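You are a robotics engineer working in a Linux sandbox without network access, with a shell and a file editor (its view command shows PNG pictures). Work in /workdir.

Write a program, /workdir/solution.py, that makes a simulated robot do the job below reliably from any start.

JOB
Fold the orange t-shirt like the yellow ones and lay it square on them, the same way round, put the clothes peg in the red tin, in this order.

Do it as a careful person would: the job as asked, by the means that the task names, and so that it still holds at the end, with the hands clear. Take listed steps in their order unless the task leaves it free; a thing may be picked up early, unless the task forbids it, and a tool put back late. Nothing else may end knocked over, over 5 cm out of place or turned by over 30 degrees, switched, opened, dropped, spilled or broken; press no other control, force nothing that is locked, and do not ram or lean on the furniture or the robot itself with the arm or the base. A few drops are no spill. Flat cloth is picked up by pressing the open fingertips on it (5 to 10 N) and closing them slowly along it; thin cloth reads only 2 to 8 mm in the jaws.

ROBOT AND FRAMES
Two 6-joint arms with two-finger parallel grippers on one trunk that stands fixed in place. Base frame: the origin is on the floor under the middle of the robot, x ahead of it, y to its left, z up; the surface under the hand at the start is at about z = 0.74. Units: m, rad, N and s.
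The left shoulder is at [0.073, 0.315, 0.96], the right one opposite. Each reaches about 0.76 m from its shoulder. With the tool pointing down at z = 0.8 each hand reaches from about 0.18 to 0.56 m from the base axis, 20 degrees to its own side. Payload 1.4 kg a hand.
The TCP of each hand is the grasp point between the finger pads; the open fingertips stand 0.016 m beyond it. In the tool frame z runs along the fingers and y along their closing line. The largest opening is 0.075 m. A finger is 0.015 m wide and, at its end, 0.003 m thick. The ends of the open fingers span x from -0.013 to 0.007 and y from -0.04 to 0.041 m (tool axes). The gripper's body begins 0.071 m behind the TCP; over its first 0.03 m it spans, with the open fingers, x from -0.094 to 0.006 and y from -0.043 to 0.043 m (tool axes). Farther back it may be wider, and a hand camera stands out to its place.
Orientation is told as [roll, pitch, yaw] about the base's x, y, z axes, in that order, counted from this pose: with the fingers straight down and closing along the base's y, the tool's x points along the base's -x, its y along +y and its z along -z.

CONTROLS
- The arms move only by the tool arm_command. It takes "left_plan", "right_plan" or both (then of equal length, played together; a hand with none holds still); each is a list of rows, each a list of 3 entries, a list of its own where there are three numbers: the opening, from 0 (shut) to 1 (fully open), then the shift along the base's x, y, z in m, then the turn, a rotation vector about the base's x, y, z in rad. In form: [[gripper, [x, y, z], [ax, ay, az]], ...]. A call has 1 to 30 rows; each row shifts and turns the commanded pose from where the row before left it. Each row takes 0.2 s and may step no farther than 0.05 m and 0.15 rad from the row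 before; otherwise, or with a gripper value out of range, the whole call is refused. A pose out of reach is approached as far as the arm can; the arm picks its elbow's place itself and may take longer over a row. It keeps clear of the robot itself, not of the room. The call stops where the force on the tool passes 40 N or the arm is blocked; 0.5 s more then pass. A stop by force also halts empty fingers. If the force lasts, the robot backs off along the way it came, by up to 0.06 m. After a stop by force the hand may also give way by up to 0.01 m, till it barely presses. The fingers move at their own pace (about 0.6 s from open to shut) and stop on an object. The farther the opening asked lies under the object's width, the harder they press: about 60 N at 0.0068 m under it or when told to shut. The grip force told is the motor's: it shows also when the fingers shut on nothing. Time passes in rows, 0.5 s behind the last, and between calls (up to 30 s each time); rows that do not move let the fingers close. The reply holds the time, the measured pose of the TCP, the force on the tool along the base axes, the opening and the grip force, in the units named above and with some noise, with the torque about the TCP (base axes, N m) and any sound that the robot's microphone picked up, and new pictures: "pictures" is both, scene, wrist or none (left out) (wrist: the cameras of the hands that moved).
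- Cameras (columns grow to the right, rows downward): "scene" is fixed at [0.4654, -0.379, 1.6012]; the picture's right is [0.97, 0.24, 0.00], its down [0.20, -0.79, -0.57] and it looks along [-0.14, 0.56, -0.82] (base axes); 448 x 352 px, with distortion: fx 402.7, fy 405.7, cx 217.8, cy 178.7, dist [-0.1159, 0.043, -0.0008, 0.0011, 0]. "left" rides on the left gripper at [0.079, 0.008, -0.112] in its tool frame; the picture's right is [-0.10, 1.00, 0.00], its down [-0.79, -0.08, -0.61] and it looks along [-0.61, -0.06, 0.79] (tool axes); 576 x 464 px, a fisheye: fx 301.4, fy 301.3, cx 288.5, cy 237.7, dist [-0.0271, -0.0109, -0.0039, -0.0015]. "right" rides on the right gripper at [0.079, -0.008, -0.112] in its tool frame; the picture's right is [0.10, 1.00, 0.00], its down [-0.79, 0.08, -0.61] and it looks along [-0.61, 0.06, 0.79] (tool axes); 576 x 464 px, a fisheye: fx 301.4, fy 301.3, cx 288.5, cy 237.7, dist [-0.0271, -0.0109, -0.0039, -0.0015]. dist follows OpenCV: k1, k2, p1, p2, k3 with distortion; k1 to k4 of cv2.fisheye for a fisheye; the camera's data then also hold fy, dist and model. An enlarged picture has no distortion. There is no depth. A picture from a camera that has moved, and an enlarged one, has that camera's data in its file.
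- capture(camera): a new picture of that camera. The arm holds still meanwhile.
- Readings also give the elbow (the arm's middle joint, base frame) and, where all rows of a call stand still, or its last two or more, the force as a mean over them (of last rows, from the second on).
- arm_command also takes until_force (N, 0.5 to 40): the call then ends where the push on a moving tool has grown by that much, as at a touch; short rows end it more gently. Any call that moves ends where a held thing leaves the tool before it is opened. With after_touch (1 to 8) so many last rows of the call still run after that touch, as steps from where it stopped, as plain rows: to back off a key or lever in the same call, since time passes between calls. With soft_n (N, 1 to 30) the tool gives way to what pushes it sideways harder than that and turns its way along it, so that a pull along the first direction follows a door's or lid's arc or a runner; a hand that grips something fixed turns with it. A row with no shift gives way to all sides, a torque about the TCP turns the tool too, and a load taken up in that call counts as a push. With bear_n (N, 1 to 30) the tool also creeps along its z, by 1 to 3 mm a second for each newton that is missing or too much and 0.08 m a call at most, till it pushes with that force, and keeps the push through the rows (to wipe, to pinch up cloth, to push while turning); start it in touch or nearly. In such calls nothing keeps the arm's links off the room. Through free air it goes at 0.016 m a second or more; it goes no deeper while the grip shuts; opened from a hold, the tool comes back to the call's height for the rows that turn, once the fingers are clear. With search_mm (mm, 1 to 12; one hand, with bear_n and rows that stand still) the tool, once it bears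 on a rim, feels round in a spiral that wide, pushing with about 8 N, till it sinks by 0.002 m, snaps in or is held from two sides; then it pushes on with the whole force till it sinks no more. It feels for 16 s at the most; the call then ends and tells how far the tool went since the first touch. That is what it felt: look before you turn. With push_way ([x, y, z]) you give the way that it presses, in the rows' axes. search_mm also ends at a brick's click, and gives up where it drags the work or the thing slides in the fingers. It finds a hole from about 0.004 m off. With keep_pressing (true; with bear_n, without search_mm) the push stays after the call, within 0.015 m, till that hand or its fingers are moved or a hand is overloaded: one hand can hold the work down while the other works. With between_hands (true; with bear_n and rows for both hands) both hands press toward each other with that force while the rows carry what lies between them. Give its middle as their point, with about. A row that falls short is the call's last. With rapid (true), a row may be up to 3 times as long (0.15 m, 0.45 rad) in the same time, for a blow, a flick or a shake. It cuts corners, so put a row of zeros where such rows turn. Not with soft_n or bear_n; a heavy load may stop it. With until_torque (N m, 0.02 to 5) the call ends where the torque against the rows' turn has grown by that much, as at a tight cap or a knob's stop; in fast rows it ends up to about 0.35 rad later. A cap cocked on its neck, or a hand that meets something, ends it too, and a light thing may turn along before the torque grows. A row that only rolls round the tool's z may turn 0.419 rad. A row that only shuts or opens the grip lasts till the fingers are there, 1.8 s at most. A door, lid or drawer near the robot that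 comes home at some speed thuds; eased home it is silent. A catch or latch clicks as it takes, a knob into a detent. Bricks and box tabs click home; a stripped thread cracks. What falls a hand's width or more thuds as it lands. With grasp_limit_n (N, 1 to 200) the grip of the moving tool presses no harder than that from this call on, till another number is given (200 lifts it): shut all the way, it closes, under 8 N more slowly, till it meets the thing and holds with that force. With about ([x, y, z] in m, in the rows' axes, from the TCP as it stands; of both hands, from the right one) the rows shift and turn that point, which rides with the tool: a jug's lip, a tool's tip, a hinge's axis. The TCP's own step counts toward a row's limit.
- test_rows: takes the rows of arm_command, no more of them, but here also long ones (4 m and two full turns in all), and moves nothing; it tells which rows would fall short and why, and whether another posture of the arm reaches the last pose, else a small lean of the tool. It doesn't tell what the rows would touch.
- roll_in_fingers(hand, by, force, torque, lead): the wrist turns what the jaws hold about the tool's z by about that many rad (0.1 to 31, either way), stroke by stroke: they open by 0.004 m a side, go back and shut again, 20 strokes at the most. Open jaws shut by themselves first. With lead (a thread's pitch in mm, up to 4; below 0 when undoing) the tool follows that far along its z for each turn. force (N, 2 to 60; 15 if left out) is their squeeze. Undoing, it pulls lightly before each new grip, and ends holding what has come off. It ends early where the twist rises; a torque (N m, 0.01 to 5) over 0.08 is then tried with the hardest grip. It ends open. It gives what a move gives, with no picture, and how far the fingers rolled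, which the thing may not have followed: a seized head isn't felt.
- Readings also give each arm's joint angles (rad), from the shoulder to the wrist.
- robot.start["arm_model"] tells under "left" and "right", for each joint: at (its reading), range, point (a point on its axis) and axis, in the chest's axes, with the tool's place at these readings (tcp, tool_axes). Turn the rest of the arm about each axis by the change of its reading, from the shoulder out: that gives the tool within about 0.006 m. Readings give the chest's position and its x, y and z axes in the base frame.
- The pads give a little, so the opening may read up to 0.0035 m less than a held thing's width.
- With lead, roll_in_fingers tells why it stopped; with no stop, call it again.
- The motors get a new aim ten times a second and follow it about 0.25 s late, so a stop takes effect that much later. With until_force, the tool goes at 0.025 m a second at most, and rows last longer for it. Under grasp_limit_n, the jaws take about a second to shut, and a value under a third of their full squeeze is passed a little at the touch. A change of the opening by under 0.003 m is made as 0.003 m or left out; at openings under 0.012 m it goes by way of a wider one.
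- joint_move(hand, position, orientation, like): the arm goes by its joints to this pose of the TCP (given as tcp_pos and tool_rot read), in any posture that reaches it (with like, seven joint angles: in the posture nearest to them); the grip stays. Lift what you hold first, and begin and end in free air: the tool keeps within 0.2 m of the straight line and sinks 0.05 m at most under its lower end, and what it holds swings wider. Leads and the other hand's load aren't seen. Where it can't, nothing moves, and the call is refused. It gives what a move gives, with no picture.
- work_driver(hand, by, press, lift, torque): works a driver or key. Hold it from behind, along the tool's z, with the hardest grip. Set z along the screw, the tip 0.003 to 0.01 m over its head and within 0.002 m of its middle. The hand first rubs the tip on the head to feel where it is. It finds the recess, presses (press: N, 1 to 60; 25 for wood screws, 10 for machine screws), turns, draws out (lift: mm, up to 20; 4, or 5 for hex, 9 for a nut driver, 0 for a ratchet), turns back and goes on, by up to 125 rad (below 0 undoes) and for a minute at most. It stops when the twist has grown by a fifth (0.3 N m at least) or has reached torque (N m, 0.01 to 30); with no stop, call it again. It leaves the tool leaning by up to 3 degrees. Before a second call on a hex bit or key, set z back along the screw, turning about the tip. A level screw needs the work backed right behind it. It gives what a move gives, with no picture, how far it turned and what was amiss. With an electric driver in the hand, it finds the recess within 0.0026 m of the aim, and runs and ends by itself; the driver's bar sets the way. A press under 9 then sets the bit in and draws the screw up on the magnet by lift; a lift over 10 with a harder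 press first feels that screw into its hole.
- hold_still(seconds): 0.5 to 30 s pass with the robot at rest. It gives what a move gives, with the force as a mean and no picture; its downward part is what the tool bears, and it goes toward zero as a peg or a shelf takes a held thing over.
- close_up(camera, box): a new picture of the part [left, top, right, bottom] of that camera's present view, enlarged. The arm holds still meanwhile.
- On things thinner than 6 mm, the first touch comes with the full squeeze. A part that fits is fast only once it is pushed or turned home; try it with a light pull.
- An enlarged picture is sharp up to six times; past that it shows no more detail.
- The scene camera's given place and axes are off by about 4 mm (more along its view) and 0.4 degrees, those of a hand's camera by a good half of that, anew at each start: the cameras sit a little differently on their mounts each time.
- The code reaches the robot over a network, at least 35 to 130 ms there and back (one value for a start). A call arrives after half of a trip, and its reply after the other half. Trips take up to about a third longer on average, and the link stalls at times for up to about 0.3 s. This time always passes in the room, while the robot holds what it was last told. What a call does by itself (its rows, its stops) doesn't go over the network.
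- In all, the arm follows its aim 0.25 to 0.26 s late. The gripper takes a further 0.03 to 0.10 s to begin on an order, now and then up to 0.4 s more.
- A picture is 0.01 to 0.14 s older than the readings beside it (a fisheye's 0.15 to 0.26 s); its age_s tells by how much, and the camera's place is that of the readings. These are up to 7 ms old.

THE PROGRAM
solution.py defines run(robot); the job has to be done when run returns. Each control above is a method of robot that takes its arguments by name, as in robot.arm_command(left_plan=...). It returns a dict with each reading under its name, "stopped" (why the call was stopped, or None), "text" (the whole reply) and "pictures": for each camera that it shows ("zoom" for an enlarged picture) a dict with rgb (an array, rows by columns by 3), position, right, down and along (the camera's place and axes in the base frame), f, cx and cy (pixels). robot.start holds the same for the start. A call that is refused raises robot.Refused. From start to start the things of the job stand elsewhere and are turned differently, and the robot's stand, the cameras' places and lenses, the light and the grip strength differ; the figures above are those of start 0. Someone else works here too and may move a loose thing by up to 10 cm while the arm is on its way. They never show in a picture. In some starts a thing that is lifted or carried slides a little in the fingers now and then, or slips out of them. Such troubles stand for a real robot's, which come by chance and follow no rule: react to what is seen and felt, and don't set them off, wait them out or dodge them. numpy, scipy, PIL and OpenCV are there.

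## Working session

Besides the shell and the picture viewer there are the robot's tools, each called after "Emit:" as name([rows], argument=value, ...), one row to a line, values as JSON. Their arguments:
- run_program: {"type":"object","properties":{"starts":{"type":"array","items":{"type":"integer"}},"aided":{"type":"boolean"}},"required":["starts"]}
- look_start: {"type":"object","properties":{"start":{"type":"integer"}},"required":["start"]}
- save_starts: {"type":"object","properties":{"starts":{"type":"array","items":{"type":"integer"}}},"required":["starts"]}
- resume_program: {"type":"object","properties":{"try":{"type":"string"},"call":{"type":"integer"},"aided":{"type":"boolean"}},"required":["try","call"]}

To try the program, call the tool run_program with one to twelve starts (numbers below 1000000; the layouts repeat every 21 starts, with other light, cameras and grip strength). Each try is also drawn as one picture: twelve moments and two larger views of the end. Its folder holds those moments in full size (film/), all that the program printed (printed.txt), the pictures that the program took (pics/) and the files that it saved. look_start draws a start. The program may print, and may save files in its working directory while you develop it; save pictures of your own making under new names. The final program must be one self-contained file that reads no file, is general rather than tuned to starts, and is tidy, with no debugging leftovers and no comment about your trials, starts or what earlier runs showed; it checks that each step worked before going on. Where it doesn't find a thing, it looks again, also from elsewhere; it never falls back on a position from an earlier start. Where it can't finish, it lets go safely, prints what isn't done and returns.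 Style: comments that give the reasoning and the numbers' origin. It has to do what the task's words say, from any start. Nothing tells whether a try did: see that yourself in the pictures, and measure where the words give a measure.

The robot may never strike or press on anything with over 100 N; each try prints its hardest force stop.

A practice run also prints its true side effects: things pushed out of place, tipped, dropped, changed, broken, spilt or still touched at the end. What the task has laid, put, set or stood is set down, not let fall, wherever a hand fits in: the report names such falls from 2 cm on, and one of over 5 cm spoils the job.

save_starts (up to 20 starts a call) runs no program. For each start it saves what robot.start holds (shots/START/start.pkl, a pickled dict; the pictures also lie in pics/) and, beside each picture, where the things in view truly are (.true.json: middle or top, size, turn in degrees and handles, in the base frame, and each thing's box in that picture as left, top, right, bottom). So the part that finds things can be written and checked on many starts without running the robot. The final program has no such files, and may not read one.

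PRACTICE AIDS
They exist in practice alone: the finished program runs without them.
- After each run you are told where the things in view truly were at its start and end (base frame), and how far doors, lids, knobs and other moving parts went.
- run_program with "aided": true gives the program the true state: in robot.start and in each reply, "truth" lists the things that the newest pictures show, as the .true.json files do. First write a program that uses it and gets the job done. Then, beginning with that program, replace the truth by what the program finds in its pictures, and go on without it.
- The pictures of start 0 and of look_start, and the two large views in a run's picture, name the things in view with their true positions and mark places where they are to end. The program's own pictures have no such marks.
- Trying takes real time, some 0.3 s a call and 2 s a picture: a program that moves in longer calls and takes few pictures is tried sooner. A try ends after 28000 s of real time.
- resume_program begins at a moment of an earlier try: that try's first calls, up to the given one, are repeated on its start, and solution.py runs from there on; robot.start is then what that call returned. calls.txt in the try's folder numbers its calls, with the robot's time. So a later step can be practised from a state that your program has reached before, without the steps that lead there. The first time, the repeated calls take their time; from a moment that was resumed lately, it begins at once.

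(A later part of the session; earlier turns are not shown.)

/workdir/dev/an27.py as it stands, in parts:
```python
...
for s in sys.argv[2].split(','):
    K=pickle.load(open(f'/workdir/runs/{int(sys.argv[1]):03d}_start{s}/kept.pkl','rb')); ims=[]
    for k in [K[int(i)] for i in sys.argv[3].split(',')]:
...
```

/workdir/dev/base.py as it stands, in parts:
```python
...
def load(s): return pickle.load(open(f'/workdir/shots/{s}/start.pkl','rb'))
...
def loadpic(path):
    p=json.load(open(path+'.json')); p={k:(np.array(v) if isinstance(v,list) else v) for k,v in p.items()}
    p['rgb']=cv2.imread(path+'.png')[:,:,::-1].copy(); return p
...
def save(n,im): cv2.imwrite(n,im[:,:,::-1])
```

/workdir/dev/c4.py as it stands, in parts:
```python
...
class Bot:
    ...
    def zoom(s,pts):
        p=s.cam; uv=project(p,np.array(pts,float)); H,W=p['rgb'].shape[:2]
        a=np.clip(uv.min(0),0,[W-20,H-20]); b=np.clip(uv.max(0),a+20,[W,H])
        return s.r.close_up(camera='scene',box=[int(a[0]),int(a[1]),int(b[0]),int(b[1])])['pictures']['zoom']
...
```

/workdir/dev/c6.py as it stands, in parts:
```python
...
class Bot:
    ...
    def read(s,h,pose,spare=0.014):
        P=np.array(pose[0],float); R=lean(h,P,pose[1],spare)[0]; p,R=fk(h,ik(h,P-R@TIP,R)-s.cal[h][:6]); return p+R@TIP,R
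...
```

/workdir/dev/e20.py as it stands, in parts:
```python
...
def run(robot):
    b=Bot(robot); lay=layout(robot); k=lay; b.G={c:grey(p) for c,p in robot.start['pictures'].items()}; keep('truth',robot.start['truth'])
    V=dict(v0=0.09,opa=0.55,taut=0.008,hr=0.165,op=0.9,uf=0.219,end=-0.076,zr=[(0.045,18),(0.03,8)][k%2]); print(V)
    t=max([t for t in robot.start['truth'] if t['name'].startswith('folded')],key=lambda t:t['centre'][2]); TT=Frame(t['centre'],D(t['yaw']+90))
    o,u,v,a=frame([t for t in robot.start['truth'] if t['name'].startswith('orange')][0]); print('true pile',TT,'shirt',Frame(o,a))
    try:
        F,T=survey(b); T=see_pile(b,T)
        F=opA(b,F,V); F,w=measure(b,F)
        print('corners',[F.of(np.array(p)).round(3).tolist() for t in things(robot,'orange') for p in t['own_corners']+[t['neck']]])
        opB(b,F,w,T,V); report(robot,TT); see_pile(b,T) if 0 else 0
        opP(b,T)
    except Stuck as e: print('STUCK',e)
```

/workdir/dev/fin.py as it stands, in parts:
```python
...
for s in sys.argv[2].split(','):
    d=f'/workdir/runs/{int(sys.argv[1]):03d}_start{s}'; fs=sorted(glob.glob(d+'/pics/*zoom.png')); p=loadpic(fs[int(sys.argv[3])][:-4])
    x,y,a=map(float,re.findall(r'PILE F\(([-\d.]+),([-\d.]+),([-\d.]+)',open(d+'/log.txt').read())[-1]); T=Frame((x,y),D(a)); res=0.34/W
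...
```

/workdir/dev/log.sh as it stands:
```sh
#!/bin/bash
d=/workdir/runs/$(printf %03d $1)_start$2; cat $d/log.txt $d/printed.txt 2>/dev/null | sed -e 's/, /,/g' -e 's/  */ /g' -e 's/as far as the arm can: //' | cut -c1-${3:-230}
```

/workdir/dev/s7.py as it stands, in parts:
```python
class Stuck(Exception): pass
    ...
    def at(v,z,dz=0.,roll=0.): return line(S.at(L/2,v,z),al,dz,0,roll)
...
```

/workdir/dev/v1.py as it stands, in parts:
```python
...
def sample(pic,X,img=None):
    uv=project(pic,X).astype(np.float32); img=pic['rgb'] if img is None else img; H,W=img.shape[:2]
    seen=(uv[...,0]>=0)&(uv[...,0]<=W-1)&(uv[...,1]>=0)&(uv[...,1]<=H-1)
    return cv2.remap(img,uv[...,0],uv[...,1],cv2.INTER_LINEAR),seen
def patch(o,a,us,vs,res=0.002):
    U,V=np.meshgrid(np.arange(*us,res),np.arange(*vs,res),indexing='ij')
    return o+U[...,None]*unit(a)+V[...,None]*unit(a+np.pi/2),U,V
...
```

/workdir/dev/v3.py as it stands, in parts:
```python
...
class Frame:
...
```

Emit:
run_program(starts=[14,3,12,5,11,19,2,16,13,7,20,1], aided=true)

```text
start 14: the program ran to its end; ended at 183 s after 92 calls; force stops 0; side effects: none; picture: runs/024_start14/film.png
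truly, at the start (base frame, m): orange t-shirt middle [0.44, -0.134, 0.742], its own corners (two of the hem, then the upper outer ends) [[0.183, -0.01, 0.742], [0.241, -0.338, 0.742], [0.597, -0.362, 0.743], [0.509, 0.134, 0.743]], the middle of its top edge [0.64, -0.099, 0.742], 100% lying open; clothes peg middle [0.482, 0.249, 0.747], turned -134.0 degrees; peg tin top [0.688, 0.339, 0.744], turned -56.0 degrees; folded yellow t-shirt middle [0.278, 0.315, 0.771], turned -79.0 degrees; folded yellow t-shirt middle [0.292, 0.315, 0.75], turned -81.0 degrees; porch post middle [0.32, -0.475, 0.764], turned -90.0 degrees; porch post middle [0.24, -0.475, 0.764], turned -90.0 degrees; chimney middle [0.42, -0.475, 0.759], turned -90.0 degrees
truly, at the end (base frame, m): orange t-shirt middle [0.276, 0.318, 0.795], its own corners (two of the hem, then the upper outer ends) [[0.364, 0.374, 0.792], [0.379, 0.297, 0.797], [0.315, 0.361, 0.801], [0.337, 0.296, 0.803]], the middle of its top edge [0.383, 0.336, 0.794], 28% lying open; clothes peg middle [0.711, 0.35, 0.751], turned -65.0 degrees; peg tin top [0.688, 0.339, 0.744], turned -56.0 degrees; gable with a hole middle [0.245, -0.535, 0.777], turned 0.0 degrees; porch post middle [0.24, -0.475, 0.764], turned -90.0 degrees; porch post middle [0.32, -0.475, 0.764], turned -90.0 degrees; long plain log middle [0.245, -0.595, 0.75], turned 0.0 degrees; long green log middle [0.245, -0.645, 0.75], turned 0.0 degrees; long plain log middle [0.245, -0.695, 0.75], turned 0.0 degrees; plain gable middle [0.425, -0.535, 0.777], turned 0.0 degrees; chimney middle [0.42, -0.475, 0.759], turned -90.0 degrees; folded yellow t-shirt middle [0.278, 0.315, 0.771], turned -79.0 degrees; folded yellow t-shirt middle [0.292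, 0.315, 0.75], turned -81.0 degrees; long green log middle [0.425, -0.595, 0.75], turned 0.0 degrees; long plain log middle [0.245, -0.745, 0.75], turned 0.0 degrees; long plain log middle [0.425, -0.645, 0.75], turned 0.0 degrees

start 3: the program ran to its end; ended at 177 s after 92 calls; force stops 0; side effects: none; picture: runs/024_start3/film.png
truly, at the start (base frame, m): orange t-shirt middle [0.41, -0.187, 0.742], its own corners (two of the hem, then the upper outer ends) [[0.176, -0.024, 0.742], [0.181, -0.357, 0.742], [0.529, -0.437, 0.742], [0.521, 0.067, 0.743]], the middle of its top edge [0.613, -0.184, 0.742], 100% lying open; clothes peg middle [0.474, 0.278, 0.747], turned -90.0 degrees; peg tin top [0.592, 0.255, 0.744], turned -65.0 degrees; folded yellow t-shirt middle [0.292, 0.279, 0.771], turned -79.0 degrees; folded yellow t-shirt middle [0.305, 0.279, 0.75], turned -82.0 degrees
truly, at the end (base frame, m): orange t-shirt middle [0.291, 0.274, 0.794], its own corners (two of the hem, then the upper outer ends) [[0.366, 0.383, 0.787], [0.401, 0.246, 0.789], [0.347, 0.277, 0.788], [0.346, 0.287, 0.795]], the middle of its top edge [0.402, 0.287, 0.784], 32% lying open; clothes peg middle [0.606, 0.258, 0.751], turned -74.0 degrees; peg tin top [0.592, 0.255, 0.744], turned -65.0 degrees; porch post middle [0.24, -0.575, 0.764], turned -90.0 degrees; porch post middle [0.32, -0.575, 0.764], turned -90.0 degrees; gable with a hole middle [0.245, -0.635, 0.777], turned 0.0 degrees; long plain log middle [0.245, -0.695, 0.75], turned 0.0 degrees; chimney middle [0.42, -0.575, 0.759], turned -90.0 degrees; folded yellow t-shirt middle [0.292, 0.279, 0.771], turned -79.0 degrees; folded yellow t-shirt middle [0.305, 0.279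, 0.75], turned -82.0 degrees; red tin middle [0.592, 0.255, 0.76], turned -65.0 degrees; plain gable middle [0.425, -0.635, 0.777], turned 0.0 degrees; long green log middle [0.245, -0.745, 0.75], turned 0.0 degrees; long green log middle [0.425, -0.695, 0.75], turned 0.0 degrees; long plain log middle [0.245, -0.795, 0.75], turned 0.0 degrees; long plain log middle [0.425, -0.745, 0.75], turned 0.0 degrees

start 12: the program ran to its end; ended at 179 s after 97 calls; force stops 0; side effects: none; picture: runs/024_start12/film.png
truly, at the start (base frame, m): orange t-shirt middle [0.423, -0.221, 0.742], its own corners (two of the hem, then the upper outer ends) [[0.193, -0.053, 0.742], [0.19, -0.385, 0.742], [0.536, -0.474, 0.743], [0.54, 0.03, 0.743]], the middle of its top edge [0.626, -0.223, 0.742], 100% lying open; clothes peg middle [0.519, 0.378, 0.747], turned -135.0 degrees; peg tin top [0.628, 0.169, 0.744], turned -65.0 degrees; folded yellow t-shirt middle [0.285, 0.295, 0.771], turned -89.0 degrees; folded yellow t-shirt middle [0.295, 0.287, 0.75], turned -92.0 degrees; red tin middle [0.628, 0.169, 0.76], turned -65.0 degrees
truly, at the end (base frame, m): orange t-shirt middle [0.269, 0.308, 0.795], its own corners (two of the hem, then the upper outer ends) [[0.364, 0.369, 0.791], [0.362, 0.259, 0.801], [0.326, 0.275, 0.808], [0.32, 0.312, 0.788]], the middle of its top edge [0.383, 0.318, 0.785], 30% lying open; clothes peg middle [0.645, 0.18, 0.751], turned -90.0 degrees; peg tin top [0.628, 0.169, 0.744], turned -65.0 degrees; porch post middle [0.24, -0.575, 0.764], turned -90.0 degrees; gable with a hole middle [0.245, -0.635, 0.777], turned 0.0 degrees; porch post middle [0.32, -0.575, 0.764], turned -90.0 degrees; folded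 yellow t-shirt middle [0.285, 0.295, 0.771], turned -89.0 degrees; long plain log middle [0.245, -0.695, 0.75], turned 0.0 degrees; folded yellow t-shirt middle [0.295, 0.287, 0.75], turned -92.0 degrees; chimney middle [0.42, -0.575, 0.759], turned -90.0 degrees; long green log middle [0.245, -0.745, 0.75], turned 0.0 degrees; plain gable middle [0.425, -0.635, 0.777], turned 0.0 degrees; red tin middle [0.628, 0.169, 0.76], turned -65.0 degrees; long plain log middle [0.245, -0.795, 0.75], turned 0.0 degrees; long green log middle [0.425, -0.695, 0.75], turned 0.0 degrees; long plain log middle [0.425, -0.745, 0.75], turned 0.0 degrees

start 5: the program ran to its end; ended at 202 s after 97 calls; force stops 0; side effects: none; picture: runs/024_start5/film.png
truly, at the start (base frame, m): orange t-shirt middle [0.446, -0.208, 0.742], its own corners (two of the hem, then the upper outer ends) [[0.185, -0.092, 0.742], [0.253, -0.418, 0.742], [0.61, -0.431, 0.743], [0.507, 0.063, 0.743]], the middle of its top edge [0.645, -0.166, 0.742], 100% lying open; clothes peg middle [0.502, 0.163, 0.747], turned -103.0 degrees; peg tin top [0.635, 0.218, 0.744], turned -68.0 degrees; folded yellow t-shirt middle [0.286, 0.307, 0.771], turned -95.0 degrees; folded yellow t-shirt middle [0.295, 0.294, 0.75], turned -98.0 degrees
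truly, at the end (base frame, m): orange t-shirt middle [0.292, 0.309, 0.793], its own corners (two of the hem, then the upper outer ends) [[0.391, 0.4, 0.793], [0.405, 0.271, 0.785], [0.323, 0.325, 0.786], [0.34, 0.27, 0.795]], the middle of its top edge [0.398, 0.271, 0.79], 30% lying open; clothes peg middle [0.649, 0.232, 0.751], turned -80.0 degrees; peg tin top [0.635, 0.218, 0.744], turned -68.0 degrees; porch post middle [0.24, -0.575, 0.764], turned -90.0 degrees; porch post middle [0.32, -0.575, 0.764], turned -90.0 degrees; gable with a hole middle [0.245, -0.635, 0.777], turned 0.0 degrees; chimney middle [0.42, -0.575, 0.759], turned -90.0 degrees; long plain log middle [0.245, -0.695, 0.75], turned 0.0 degrees; folded yellow t-shirt middle [0.286, 0.307, 0.771], turned -95.0 degrees; plain gable middle [0.425, -0.635, 0.777], turned 0.0 degrees; folded yellow t-shirt middle [0.295, 0.294, 0.75], turned -98.0 degrees; long green log middle [0.245, -0.745, 0.75], turned 0.0 degrees; red tin middle [0.635, 0.218, 0.76], turned -68.0 degrees; long green log middle [0.425, -0.695, 0.75], turned 0.0 degrees; long plain log middle [0.245, -0.795, 0.75], turned 0.0 degrees; long plain log middle [0.425, -0.745, 0.75], turned 0.0 degrees

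start 11: the program ran to its end; ended at 186 s after 93 calls; force stops 0; side effects: none; picture: runs/024_start11/film.png
truly, at the start (base frame, m): orange t-shirt middle [0.503, -0.158, 0.742], its own corners (two of the hem, then the upper outer ends) [[0.224, -0.1, 0.742], [0.358, -0.404, 0.742], [0.709, -0.343, 0.743], [0.506, 0.119, 0.743]], the middle of its top edge [0.688, -0.077, 0.742], 100% lying open; clothes peg middle [0.539, 0.258, 0.747], turned -83.0 degrees; peg tin top [0.679, 0.31, 0.744], turned -94.0 degrees; folded yellow t-shirt middle [0.314, 0.307, 0.771], turned -93.0 degrees; folded yellow t-shirt middle [0.324, 0.296, 0.75], turned -95.0 degrees; red tin middle [0.679, 0.31, 0.76], turned -94.0 degrees
truly, at the end (base frame, m): orange t-shirt middle [0.304, 0.309, 0.795], its own corners (two of the hem, then the upper outer ends) [[0.383, 0.338, 0.798], [0.397, 0.278, 0.791], [0.344, 0.32, 0.787], [0.365, 0.291, 0.795]], the middle of its top edge [0.417, 0.303, 0.783], 29% lying open; clothes peg middle [0.699, 0.291, 0.751], turned -95.0 degrees; peg tin top [0.677, 0.31, 0.744], turned -94.0 degrees; porch post middle [0.29, -0.525, 0.764], turned -90.0 degrees; gable with a hole middle [0.295, -0.585, 0.777], turned 0.0 degrees; porch post middle [0.37, -0.525, 0.764], turned -90.0 degrees; long plain log middle [0.295, -0.645, 0.75], turned 0.0 degrees; folded yellow t-shirt middle [0.314, 0.307, 0.771], turned -93.0 degrees; folded yellow t-shirt middle [0.324, 0.296, 0.75], turned -95.0 degrees; long green log middle [0.295, -0.695, 0.75], turned 0.0 degrees; long plain log middle [0.295, -0.745, 0.75], turned 0.0 degrees; chimney middle [0.47, -0.525, 0.759], turned -90.0 degrees; plain gable middle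 [0.475, -0.585, 0.777], turned 0.0 degrees; red tin middle [0.677, 0.31, 0.76], turned -94.0 degrees; long plain log middle [0.295, -0.795, 0.75], turned 0.0 degrees; long plain log middle [0.475, -0.695, 0.75], turned 0.0 degrees

start 19: the program ran to its end; ended at 179 s after 93 calls; force stops 0; side effects: none; picture: runs/024_start19/film.png
truly, at the start (base frame, m): orange t-shirt middle [0.517, -0.125, 0.742], its own corners (two of the hem, then the upper outer ends) [[0.237, -0.068, 0.742], [0.373, -0.372, 0.742], [0.724, -0.309, 0.743], [0.518, 0.151, 0.742]], the middle of its top edge [0.702, -0.043, 0.742], 100% lying open; clothes peg middle [0.558, 0.218, 0.747], turned 61.0 degrees; peg tin top [0.669, 0.301, 0.744], turned -98.0 degrees; folded yellow t-shirt middle [0.336, 0.322, 0.771], turned -94.0 degrees; folded yellow t-shirt middle [0.345, 0.309, 0.75], turned -97.0 degrees
truly, at the end (base frame, m): orange t-shirt middle [0.329, 0.331, 0.797], its own corners (two of the hem, then the upper outer ends) [[0.434, 0.389, 0.786], [0.421, 0.287, 0.792], [0.381, 0.341, 0.788], [0.372, 0.291, 0.808]], the middle of its top edge [0.442, 0.334, 0.79], 27% lying open; clothes peg middle [0.693, 0.306, 0.751], turned 92.0 degrees; peg tin top [0.669, 0.301, 0.744], turned -98.0 degrees; porch post middle [0.29, -0.525, 0.764], turned -90.0 degrees; gable with a hole middle [0.295, -0.585, 0.777], turned 0.0 degrees; porch post middle [0.37, -0.525, 0.764], turned -90.0 degrees; long plain log middle [0.295, -0.645, 0.75], turned 0.0 degrees; folded yellow t-shirt middle [0.336, 0.322, 0.771], turned -94.0 degrees; folded yellow t-shirt middle [0.345, 0.309, 0.75], turned -97.0 degrees; long green log middle [0.295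, -0.695, 0.75], turned 0.0 degrees; long plain log middle [0.295, -0.745, 0.75], turned 0.0 degrees; chimney middle [0.47, -0.525, 0.759], turned -90.0 degrees; plain gable middle [0.475, -0.585, 0.777], turned 0.0 degrees; red tin middle [0.669, 0.301, 0.76], turned -98.0 degrees; long green log middle [0.475, -0.645, 0.75], turned 0.0 degrees; long plain log middle [0.295, -0.795, 0.75], turned 0.0 degrees

start 2: the program ran to its end; ended at 176 s after 92 calls; force stops 0; side effects: none; picture: runs/024_start2/film.png
truly, at the start (base frame, m): orange t-shirt middle [0.44, -0.093, 0.742], its own corners (two of the hem, then the upper outer ends) [[0.171, 0.002, 0.742], [0.264, -0.318, 0.742], [0.621, -0.303, 0.743], [0.479, 0.181, 0.743]], the middle of its top edge [0.635, -0.036, 0.742], 100% lying open; clothes peg middle [0.53, 0.397, 0.747], turned 87.0 degrees; peg tin top [0.693, 0.199, 0.744], turned -83.0 degrees; folded yellow t-shirt middle [0.284, 0.352, 0.771], turned -89.0 degrees; folded yellow t-shirt middle [0.295, 0.344, 0.75], turned -92.0 degrees
truly, at the end (base frame, m): orange t-shirt middle [0.286, 0.369, 0.794], its own corners (two of the hem, then the upper outer ends) [[0.386, 0.467, 0.753], [0.404, 0.322, 0.796], [0.339, 0.343, 0.792], [0.322, 0.359, 0.787]], the middle of its top edge [0.39, 0.396, 0.79], 29% lying open; clothes peg middle [0.671, 0.174, 0.751], turned 74.0 degrees; peg tin top [0.666, 0.196, 0.744], turned -85.0 degrees; porch post middle [0.24, -0.525, 0.764], turned -90.0 degrees; gable with a hole middle [0.245, -0.585, 0.777], turned 0.0 degrees; porch post middle [0.32, -0.525, 0.764], turned -90.0 degrees; long plain log middle [0.245, -0.645, 0.75], turned 0.0 degrees; long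 green log middle [0.245, -0.695, 0.75], turned 0.0 degrees; folded yellow t-shirt middle [0.284, 0.352, 0.771], turned -89.0 degrees; chimney middle [0.42, -0.525, 0.759], turned -90.0 degrees; folded yellow t-shirt middle [0.295, 0.344, 0.75], turned -92.0 degrees; plain gable middle [0.425, -0.585, 0.777], turned 0.0 degrees; long plain log middle [0.245, -0.745, 0.75], turned 0.0 degrees; long green log middle [0.425, -0.645, 0.75], turned 0.0 degrees; red tin middle [0.666, 0.196, 0.76], turned -85.0 degrees; long plain log middle [0.425, -0.695, 0.75], turned 0.0 degrees

start 16: the program ran to its end; ended at 190 s after 97 calls; force stops 0; side effects: none; picture: runs/024_start16/film.png
truly, at the start (base frame, m): orange t-shirt middle [0.456, -0.087, 0.742], its own corners (two of the hem, then the upper outer ends) [[0.193, 0.024, 0.742], [0.268, -0.301, 0.742], [0.624, -0.307, 0.743], [0.511, 0.185, 0.743]], the middle of its top edge [0.654, -0.041, 0.742], 100% lying open; clothes peg middle [0.477, 0.303, 0.747], turned -110.0 degrees; peg tin top [0.59, 0.252, 0.744], turned -64.0 degrees; folded yellow t-shirt middle [0.28, 0.427, 0.771], turned -88.0 degrees; folded yellow t-shirt middle [0.291, 0.42, 0.75], turned -91.0 degrees
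truly, at the end (base frame, m): orange t-shirt middle [0.264, 0.428, 0.793], its own corners (two of the hem, then the upper outer ends) [[0.372, 0.5, 0.795], [0.403, 0.373, 0.795], [0.279, 0.459, 0.787], [0.324, 0.432, 0.789]], the middle of its top edge [0.36, 0.417, 0.795], 31% lying open; clothes peg middle [0.446, 0.257, 0.747], turned -116.0 degrees; peg tin top [0.59, 0.252, 0.744], turned -64.0 degrees; gable with a hole middle [0.245, -0.535, 0.777], turned 0.0 degrees; porch post middle [0.24, -0.475, 0.764], turned -90.0 degrees; long plain log middle [0.245, -0.595, 0.75], turned 0.0 degrees; porch post middle [0.32, -0.475, 0.764], turned -90.0 degrees; long green log middle [0.245, -0.645, 0.75], turned 0.0 degrees; long plain log middle [0.245, -0.695, 0.75], turned 0.0 degrees; red tin middle [0.59, 0.252, 0.76], turned -64.0 degrees; plain gable middle [0.425, -0.535, 0.777], turned 0.0 degrees; chimney middle [0.42, -0.475, 0.759], turned -90.0 degrees; long green log middle [0.425, -0.595, 0.75], turned 0.0 degrees; folded yellow t-shirt middle [0.28, 0.427, 0.771], turned -88.0 degrees; long plain log middle [0.245, -0.745, 0.75], turned 0.0 degrees; folded yellow t-shirt middle [0.291, 0.42, 0.75], turned -91.0 degrees

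start 13: the program ran to its end; ended at 177 s after 92 calls; force stops 0; side effects: none; picture: runs/024_start13/film.png
truly, at the start (base frame, m): orange t-shirt middle [0.562, -0.14, 0.742], its own corners (two of the hem, then the upper outer ends) [[0.348, 0.049, 0.742], [0.315, -0.283, 0.742], [0.652, -0.402, 0.743], [0.701, 0.1, 0.743]], the middle of its top edge [0.764, -0.159, 0.742], 100% lying open; clothes peg middle [0.548, 0.263, 0.747], turned -92.0 degrees; peg tin top [0.697, 0.346, 0.744], turned -128.0 degrees; folded yellow t-shirt middle [0.364, 0.279, 0.771], turned -85.0 degrees; folded yellow t-shirt middle [0.377, 0.275, 0.75], turned -88.0 degrees
truly, at the end (base frame, m): orange t-shirt middle [0.356, 0.283, 0.795], its own corners (two of the hem, then the upper outer ends) [[0.447, 0.32, 0.793], [0.455, 0.27, 0.789], [0.395, 0.312, 0.786], [0.41, 0.256, 0.804]], the middle of its top edge [0.464, 0.291, 0.787], 27% lying open; clothes peg middle [0.689, 0.335, 0.751], turned -91.0 degrees; peg tin top [0.693, 0.346, 0.744], turned -127.0 degrees; porch post middle [0.34, -0.525, 0.764], turned -90.0 degrees; gable with a hole middle [0.345, -0.585, 0.777], turned 0.0 degrees; folded yellow t-shirt middle [0.364, 0.279, 0.771], turned -85.0 degrees; folded yellow t-shirt middle [0.377, 0.275, 0.75], turned -88.0 degrees; long plain log middle [0.345, -0.645, 0.75], turned 0.0 degrees; porch post middle [0.42, -0.525, 0.764], turned -90.0 degrees; long green log middle [0.345, -0.695, 0.75], turned 0.0 degrees; long plain log middle [0.345, -0.745, 0.75], turned 0.0 degrees; chimney middle [0.52, -0.525, 0.759], turned -90.0 degrees; plain gable middle [0.525, -0.585, 0.777], turned 0.0 degrees; red tin middle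 [0.693, 0.346, 0.76], turned -127.0 degrees; long plain log middle [0.345, -0.795, 0.75], turned 0.0 degrees; long plain log middle [0.525, -0.695, 0.75], turned 0.0 degrees

start 7: the program ran to its end; ended at 184 s after 92 calls; force stops 0; side effects: none; picture: runs/024_start7/film.png
truly, at the start (base frame, m): orange t-shirt middle [0.46, -0.157, 0.742], its own corners (two of the hem, then the upper outer ends) [[0.235, 0.017, 0.742], [0.223, -0.315, 0.742], [0.566, -0.413, 0.743], [0.583, 0.091, 0.742]], the middle of its top edge [0.663, -0.164, 0.742], 100% lying open; clothes peg middle [0.524, 0.334, 0.747], turned -87.0 degrees; peg tin top [0.736, 0.279, 0.744], turned -86.0 degrees; folded yellow t-shirt middle [0.356, 0.293, 0.771], turned -84.0 degrees; folded yellow t-shirt middle [0.369, 0.291, 0.75], turned -86.0 degrees
truly, at the end (base frame, m): orange t-shirt middle [0.347, 0.305, 0.796], its own corners (two of the hem, then the upper outer ends) [[0.413, 0.353, 0.803], [0.449, 0.244, 0.8], [0.399, 0.287, 0.787], [0.402, 0.295, 0.796]], the middle of its top edge [0.457, 0.314, 0.784], 29% lying open; clothes peg middle [0.71, 0.284, 0.751], turned -87.0 degrees; peg tin top [0.705, 0.28, 0.744], turned -85.0 degrees; porch post middle [0.29, -0.525, 0.764], turned -90.0 degrees; gable with a hole middle [0.295, -0.585, 0.777], turned 0.0 degrees; folded yellow t-shirt middle [0.356, 0.293, 0.771], turned -84.0 degrees; porch post middle [0.37, -0.525, 0.764], turned -90.0 degrees; folded yellow t-shirt middle [0.369, 0.291, 0.75], turned -86.0 degrees; long plain log middle [0.295, -0.645, 0.75], turned 0.0 degrees; long green log middle [0.295, -0.695, 0.75], turned 0.0 degrees; long plain log middle [0.295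, -0.745, 0.75], turned 0.0 degrees; chimney middle [0.47, -0.525, 0.759], turned -90.0 degrees; plain gable middle [0.475, -0.585, 0.777], turned 0.0 degrees; long plain log middle [0.295, -0.795, 0.75], turned 0.0 degrees; red tin middle [0.705, 0.28, 0.76], turned -85.0 degrees; long plain log middle [0.475, -0.695, 0.75], turned 0.0 degrees

start 20: the program ran to its end; ended at 195 s after 97 calls; force stops 0; side effects: none; picture: runs/024_start20/film.png
truly, at the start (base frame, m): orange t-shirt middle [0.44, -0.065, 0.742], its own corners (two of the hem, then the upper outer ends) [[0.18, 0.052, 0.742], [0.246, -0.274, 0.742], [0.603, -0.289, 0.743], [0.502, 0.205, 0.743]], the middle of its top edge [0.639, -0.024, 0.742], 100% lying open; clothes peg middle [0.495, 0.338, 0.747], turned -110.0 degrees; peg tin top [0.62, 0.365, 0.744], turned -119.0 degrees; folded yellow t-shirt middle [0.29, 0.401, 0.771], turned -78.0 degrees; folded yellow t-shirt middle [0.304, 0.402, 0.75], turned -81.0 degrees
truly, at the end (base frame, m): orange t-shirt middle [0.272, 0.429, 0.79], its own corners (two of the hem, then the upper outer ends) [[0.372, 0.492, 0.783], [0.392, 0.362, 0.8], [0.309, 0.416, 0.787], [0.286, 0.512, 0.741]], the middle of its top edge [0.368, 0.444, 0.797], 28% lying open; clothes peg middle [0.617, 0.366, 0.751], turned -107.0 degrees; peg tin top [0.62, 0.365, 0.744], turned -119.0 degrees; gable with a hole middle [0.245, -0.535, 0.777], turned 0.0 degrees; porch post middle [0.24, -0.475, 0.764], turned -90.0 degrees; porch post middle [0.32, -0.475, 0.764], turned -90.0 degrees; long plain log middle [0.245, -0.595, 0.75], turned 0.0 degrees; long green log middle [0.245, -0.645, 0.75], turned 0.0 degrees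; plain gable middle [0.425, -0.535, 0.777], turned 0.0 degrees; chimney middle [0.42, -0.475, 0.759], turned -90.0 degrees; long plain log middle [0.245, -0.695, 0.75], turned 0.0 degrees; long green log middle [0.425, -0.595, 0.75], turned 0.0 degrees; folded yellow t-shirt middle [0.29, 0.401, 0.771], turned -78.0 degrees; folded yellow t-shirt middle [0.304, 0.402, 0.75], turned -81.0 degrees; long plain log middle [0.425, -0.645, 0.75], turned 0.0 degrees; red tin middle [0.62, 0.365, 0.76], turned -119.0 degrees

start 1: the program ran to its end; ended at 175 s after 92 calls; force stops 0; side effects: none; picture: runs/024_start1/film.png
truly, at the start (base frame, m): orange t-shirt middle [0.497, -0.113, 0.742], its own corners (two of the hem, then the upper outer ends) [[0.288, 0.081, 0.742], [0.247, -0.249, 0.742], [0.579, -0.377, 0.743], [0.642, 0.123, 0.743]], the middle of its top edge [0.698, -0.138, 0.742], 100% lying open; clothes peg middle [0.537, 0.368, 0.747], turned -89.0 degrees; peg tin top [0.653, 0.319, 0.744], turned -67.0 degrees; folded yellow t-shirt middle [0.341, 0.342, 0.771], turned -106.0 degrees; folded yellow t-shirt middle [0.348, 0.332, 0.75], turned -109.0 degrees
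truly, at the end (base frame, m): orange t-shirt middle [0.328, 0.356, 0.797], its own corners (two of the hem, then the upper outer ends) [[0.424, 0.359, 0.795], [0.393, 0.32, 0.794], [0.379, 0.354, 0.791], [0.372, 0.3, 0.813]], the middle of its top edge [0.44, 0.339, 0.783], 27% lying open; clothes peg middle [0.662, 0.347, 0.752], turned -80.0 degrees; peg tin top [0.646, 0.32, 0.744], turned -68.0 degrees; porch post middle [0.29, -0.525, 0.764], turned -90.0 degrees; gable with a hole middle [0.295, -0.585, 0.777], turned 0.0 degrees; folded yellow t-shirt middle [0.341, 0.342, 0.771], turned -106.0 degrees; porch post middle [0.37, -0.525, 0.764], turned -90.0 degrees; folded yellow t-shirt middle [0.348, 0.332, 0.75], turned -109.0 degrees; long plain log middle [0.295, -0.645, 0.75], turned 0.0 degrees; long green log middle [0.295, -0.695, 0.75], turned 0.0 degrees; chimney middle [0.47, -0.525, 0.759], turned -90.0 degrees; long plain log middle [0.295, -0.745, 0.75], turned 0.0 degrees; red tin middle [0.646, 0.32, 0.76], turned -68.0 degrees; plain gable middle [0.475, -0.585, 0.777], turned 0.0 degrees; long green log middle [0.475, -0.645, 0.75], turned 0.0 degrees; long plain log middle [0.295, -0.795, 0.75], turned 0.0 degrees
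```

```bash
cd /workdir/dev; cat > fin2.py <<'E'
"fin2.py RUN starts idx [W]: ortho of the final packet in the true pile's frame, with the pile's box"
import sys,glob,re
from base import load,truth,loadpic,save
from c4 import *
for f in ('v1','v3'): exec(open(f+'.py').read())
W=int(sys.argv[4]) if len(sys.argv)>4 else 280; ims=[]
for s in sys.argv[2].split(','):
    d=f'/workdir/runs/{int(sys.argv[1]):03d}_start{s}'; fs=sorted(glob.glob(d+'/pics/*zoom.png')); p=loadpic(fs[int(sys.argv[3])][:-4]); L=open(d+'/log.txt').read()
    x,y,a=map(float,re.findall(r'scene pile F\(([-\d.]+),([-\d.]+),([-\d.]+)',L)[0]); T=Frame((x,y),D(a)); res=0.34/W
    im=sample(p,patch(T.at(0,0,0.05),T.a,(-0.17,0.17),(-0.17,0.17),res)[0])[0][::-1,::-1][:W,:W].copy()
    cv2.rectangle(im,(int((0.17-0.0945)/res),int((0.17-0.1145)/res)),(int((0.17+0.0945)/res),int((0.17+0.1145)/res)),(0,255,255),1); cv2.putText(im,s,(4,16),0,0.6,(255,0,0),2)
    ims.append(im)
c=min(len(ims),1700//W)
while len(ims)%c: ims.append(0*ims[0])
save('o.png',np.vstack([np.hstack(ims[i:i+c]) for i in range(0,len(ims),c)]))
E
python3 fin2.py 24 14,3,12,5,11,19,2,16,13,7,20,1 -4 280; for s in 14 3 12 5 11 19 2 16 13 7 20 1; do echo "s$s $(./log.sh 24 $s 150 | grep -E '^(true pile|scene pile|PILE|CAL|STRIP|MISS|STUCK|FINAL)' | cut -c1-100 | sed 's/true pile//; s/ \[\[.*//' | tr '\n' ' ')"; done
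```

```text
s14  F(0.278,0.315,11.0) shirt F(0.212,-0.174,9.9) scene pile F(0.272,0.317,10.9) 0.0356 0.0025 CAL F(0.198,-0.179,10.9) F(0.207,-0.178,8.4) [0.4,0.5,1.0,0.3,0.9,0.5,0.5,0.4,0.5,0.5] PILE F(0.287,0.310,10.9) 0.0342 0.0024 STRIP right [-0.1 -0.078] left [0.095 0.114] width [0.195 0.193] hem [0.007 0.013] end 0.452 FINAL [-0.029 0.021] 3 [0.225 0.216] 
s3  F(0.292,0.279,11.0) shirt F(0.178,-0.191,0.9) scene pile F(0.303,0.282,10.9) 0.0355 0.0014 CAL F(0.178,-0.186,0.6) F(0.166,-0.189,-0.5) [1.2,0.5,1.0,0.5,0.7,0.5,0.3,0.4,0.6,0.6] PILE F(0.289,0.280,9.2) 0.0349 0.0015 STRIP right [-0.092 -0.093] left [0.092 0.15 ] width [0.184 0.243] hem [0.019 0.02 ] end 0.462 FINAL [ 0.006 -0.004] 1 [0.235 0.22 ] 
s12  F(0.285,0.295,1.0) shirt F(0.192,-0.219,-0.5) scene pile F(0.296,0.294,1.1) 0.0356 0.0015 CAL F(0.188,-0.220,-0.6) F(0.198,-0.218,-0.3) [1.2,0.6,0.7,0.5,0.4,0.6,0.6,0.6,0.9,0.7] PILE F(0.288,0.302,-0.0) 0.034 0.0018 MISS ['left'] STRIP right [-0.095 -0.107] left [0.091 0.109] width [0.186 0.216] hem [0.006 0.011] end 0.454 FINAL [-0.009 0.009] 1 [0.231 0.208] 
s5  F(0.286,0.307,-5.0) shirt F(0.219,-0.255,11.8) scene pile F(0.291,0.295,-5.2) 0.0353 0.0018 CAL F(0.211,-0.262,12.0) F(0.198,-0.253,10.9) [0.6,0.5,0.8,0.4,1.2,0.5,0.5,0.6,0.8,0.5] PILE F(0.277,0.308,-6.3) 0.0348 0.0017 MISS ['left'] STRIP right [-0.087 -0.086] left [0.095 0.136] width [0.182 0.222] hem [0.008 0.019] end 0.454 FINAL [ 0.007 -0.006] 0 [0.231 0.208] 
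s11  F(0.314,0.307,-3.0) shirt F(0.291,-0.252,23.8) scene pile F(0.328,0.299,-0.0) 0.0354 0.0026 CAL F(0.288,-0.260,24.1) F(0.290,-0.253,23.9) [0.7,0.4,1.2,0.3,0.8,0.6,0.3,0.4,0.4,0.5] PILE F(0.316,0.309,-1.7) 0.0351 0.0016 STRIP right [-0.087 -0.084] left [0.087 0.134] width [0.175 0.217] hem [0.013 0.015] end 0.456 FINAL [-0.015 -0.003] 0 [0.276 0.21 ] 
s19  F(0.336,0.322,-4.0) shirt F(0.305,-0.220,24.0) scene pile F(0.334,0.325,-2.9) 0.0356 0.0015 CAL F(0.299,-0.218,24.1) F(0.294,-0.225,23.6) [0.5,0.7,1.1,0.5,1.1,0.5,0.4,0.6,0.4,0.5] PILE F(0.332,0.321,-3.4) 0.0346 0.002 STRIP right [-0.093 -0.088] left [0.096 0.103] width [0.189 0.191] hem [0.017 0.012] end 0.466 FINAL [-0.002 0.007] 0 [0.22 0.202] 
s2  F(0.284,0.352,1.0) shirt F(0.218,-0.158,16.3) scene pile F(0.300,0.338,1.1) 0.0345 0.0023 CAL F(0.214,-0.164,16.0) F(0.206,-0.160,16.8) [0.5,0.5,1.1,0.3,0.9,0.4,0.6,1.0,0.7,0.3] PILE F(0.278,0.356,5.2) 0.034 0.0028 STRIP right [-0.098 -0.106] left [0.087 0.108] width [0.185 0.214] hem [0.023 0.006] end 0.466 FINAL [0.009 0.001] -2 [0.216 0.214] 
s16  F(0.280,0.427,2.0) shirt F(0.231,-0.138,13.0) scene pile F(0.280,0.426,2.3) 0.0355 0.0076 CAL F(0.222,-0.141,13.2) F(0.233,-0.140,12.6) [1.3,0.5,1.1,0.5,0.7,0.5,0.3,0.4,0.4,0.4] PILE F(0.288,0.430,2.3) 0.0342 0.0023 MISS ['left'] STRIP right [-0.089 -0.083] left [0.087 0.157] width [0.176 0.239] hem [0.027 0.024] end 0.456 FINAL [-0.018 0.003] 6 [0.224 0.222] 
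s13  F(0.364,0.279,5.0) shirt F(0.332,-0.117,-5.5) scene pile F(0.380,0.282,6.3) 0.0354 0.0017 CAL F(0.338,-0.113,-5.2) F(0.333,-0.125,-6.8) [0.2,0.9,0.9,0.5,0.4,0.8,0.7,0.4,0.5,0.3] PILE F(0.373,0.273,5.2) 0.0351 0.0016 STRIP right [-0.084 -0.088] left [0.096 0.094] width [0.18 0.181] hem [0.015 0.018] end 0.462 FINAL [-0.003 0.016] 1 [0.225 0.19 ] 
s7  F(0.356,0.293,6.0) shirt F(0.229,-0.149,-2.0) scene pile F(0.359,0.290,6.3) 0.0354 0.0018 CAL F(0.229,-0.150,-1.7) F(0.216,-0.148,-2.1) [0.8,0.5,0.9,0.4,0.5,0.6,0.4,0.7,0.6,0.6] PILE F(0.348,0.296,7.4) 0.035 0.0016 STRIP right [-0.105 -0.097] left [0.093 0.093] width [0.198 0.19 ] hem [0.008 0.011] end 0.45 FINAL [0.008 0.009] 1 [0.218 0.217] 
s20  F(0.290,0.401,12.0) shirt F(0.213,-0.111,11.5) scene pile F(0.286,0.399,12.0) 0.0356 0.0022 CAL F(0.200,-0.107,10.9) F(0.202,-0.113,9.7) [0.5,0.8,1.1,0.4,2.0,0.6,0.6,0.5,0.4,0.7] PILE F(0.292,0.398,10.3) 0.0342 0.0019 MISS ['left'] STRIP right [-0.089 -0.083] left [0.125 0.003] width [0.214 0.086] hem [0.021 0.027] end 0.466 FINAL [-0.016 0.023] -8 [0.213 0.195] 
s1  F(0.341,0.342,-16.0) shirt F(0.267,-0.084,-7.1) scene pile F(0.348,0.350,-14.3) 0.0354 0.0022 CAL F(0.262,-0.070,-7.4) F(0.261,-0.085,-8.0) [0.7,0.6,0.8,0.4,0.5,0.3,0.3,0.5,0.6,0.5] PILE F(0.344,0.343,-16.6) 0.0347 0.0017 STRIP right [-0.094 -0.082] left [0.094 0.108] width [0.189 0.19 ] hem [0.015 0.016] end 0.458 FINAL [-0.021 0.02 ] 10 [0.25 0.183] 
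```

View /workdir/dev/o.png

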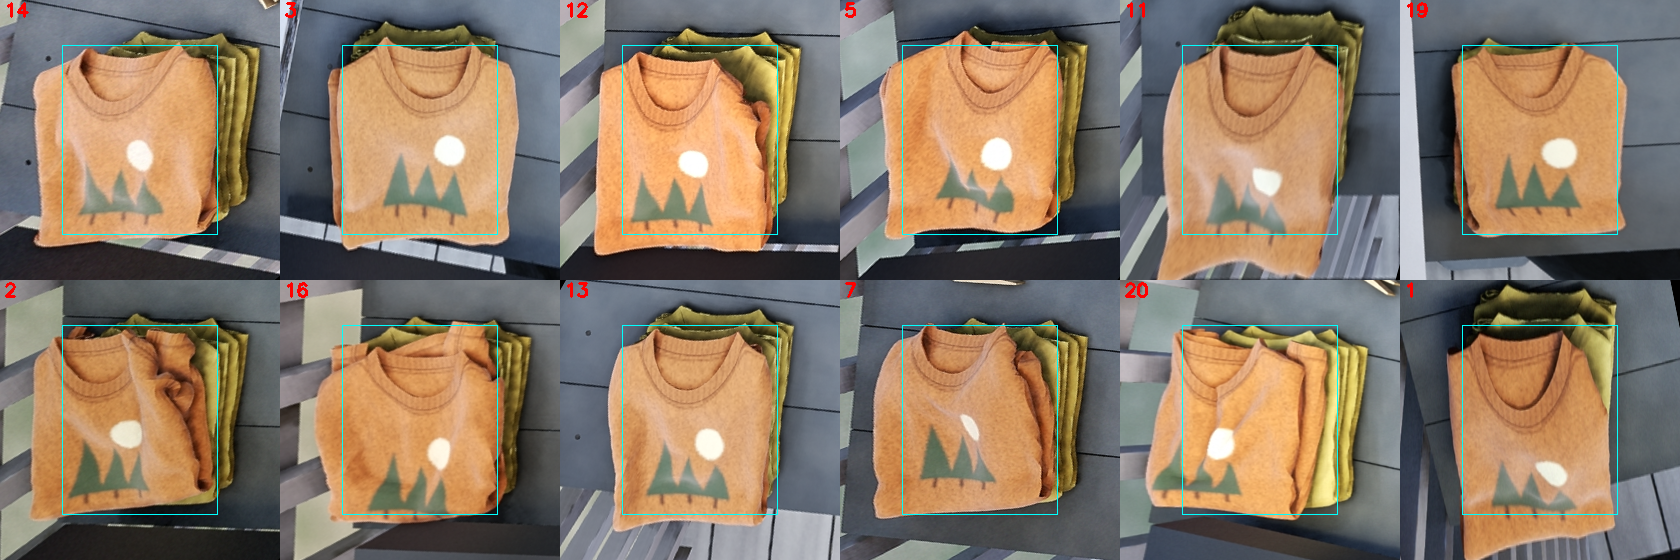

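```bash
cd /workdir/dev && cat > kp.py <<'E'
"kp.py RUN starts tag x y a z du dv [W]: ortho of a kept picture"
import sys,pickle
from base import save
from c6 import *
for f in ('v1','v3'): exec(open(f+'.py').read())
x,y,a,z,du,dv=map(float,sys.argv[4:10]); W=int(sys.argv[10]) if len(sys.argv)>10 else 280; res=2*dv/W; ims=[]
for s in sys.argv[2].split(','):
    p=pickle.load(open(f'/workdir/runs/{int(sys.argv[1]):03d}_start{s}/kept.pkl','rb'))[sys.argv[3]]
    im=sample(p,patch(np.array([x,y,TABLE+z]),D(a),(-du,du),(-dv,dv),res)[0])[0][::-1,::-1][:int(2*du/res)-1,:W].copy(); cv2.putText(im,s,(4,16),0,0.6,(255,0,0),2); ims.append(im)
c=min(len(ims),1700//W)
while len(ims)%c: ims.append(0*ims[0])
save('o.png',np.vstack([np.hstack(ims[i:i+c]) for i in range(0,len(ims),c)]))
E
python3 kp.py 24 14,3,12,5,11,19,2,16,13,7,20,1 strip 0.475 -0.055 -18 0.006 0.27 0.17 280;  for s in 14 3 12 5 11 19 2 16 13 7 20 1; do echo "s$s $(./log.sh 24 $s 150 | grep -E '^(pulled|SCENE|L0)' | sed 's/F([^)]*)//; s/hem.*//' | tr '\n' ' ') $(./log.sh 24 $s | grep ' up ' | head -3 | sed 's/.*up \(.\).*w=\([0-9.]*\).*/\1\2/' | tr '\n' ' ')"; done
```

```text
s14 pulled 0  F(0.183,-0.165,7.2) [-0.019 0.008] 0.0335 0.0007 L0 0.339 SCENE right [-0.1 -0.059] left [0.1 0.116] width [0.2 0.176]   l3.4 r2.9 l7.0 
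s3 pulled 0  F(0.141,-0.171,-1.7) [-0.023 0.01 ] 0.0368 0.0006 L0 0.339 SCENE right [-0.083 -0.077] left [0.112 0.121] width [0.195 0.198]   l3.0 r3.4 l5.6 
s12 pulled 0  F(0.174,-0.201,-1.4) [-0.023 0.008] 0.0291 0.0005 L0 0.341 SCENE right [-0.098 -0.11 ] left [0.09 0.099] width [0.188 0.209]   l1.9 l2.9 r3.1 
s5 pulled 0  F(0.180,-0.232,8.6) [-0.01 0.008] 0.0387 0.001 L0 0.349 SCENE right [-0.09 -0.083] left [0.104 0.1 ] width [0.194 0.184]   l2.6 l4.6 r3.0 
s11 pulled 0.015  F(0.255,-0.242,21.6) [-0.008 0.008] 0.0303 0.0005 L0 0.348 SCENE right [-0.09 -0.083] left [0.092 0.101] width [0.181 0.183]   l2.8 r4.7 l6.2 
s19 pulled 0.03  F(0.246,-0.222,22.4) [-0.011 0.014] 0.0289 0.0005 L0 0.352 SCENE right [-0.089 -0.075] left [0.101 0.113] width [0.19 0.189]   l3.0 r3.3 l5.0 
s2 pulled 0  F(0.181,-0.144,14.5) [-0.017 0.006] 0.0273 0.0009 L0 0.348 SCENE right [-0.086 -0.102] left [0.095 0.098] width [0.181 0.2 ]   l2.8 r3.1 l6.4 
s16 pulled 0.015  F(0.200,-0.133,12.6) [-0.016 0.014] 0.0284 0.001 L0 0.349 SCENE right [-0.094 -0.073] left [0.106 0.107] width [0.199 0.18 ]   l2.7 l4.8 r3.4 
s13 pulled 0.11  F(0.210,-0.103,-1.0) [-0.026 0.047] 0.0292 0.0004 L0 0.342 SCENE right [-0.068 -0.059] left [0.104 0.118] width [0.172 0.177]   l2.9 r2.9 l7.5 
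s7 pulled 0  F(0.201,-0.129,-4.4) [-0.013 0.002] 0.0318 0.0005 L0 0.35 SCENE right [-0.097 -0.083] left [0.093 0.108] width [0.19 0.192]   l3.1 r2.8 l8.1 
s20 pulled 0  F(0.168,-0.096,7.4) [-0.027 0.007] 0.0239 0.0011 L0 0.338 SCENE right [-0.08 -0.058] left [0.128 0.132] width [0.209 0.191]   l2.6 l4.5 r3.8 
s1 pulled 0.05  F(0.200,-0.067,-6.8) [-0.015 0.018] 0.0304 0.0005 L0 0.349 SCENE right [-0.077 -0.057] left [0.111 0.116] width [0.188 0.173]   l4.1 r3.2 l7.6 
```

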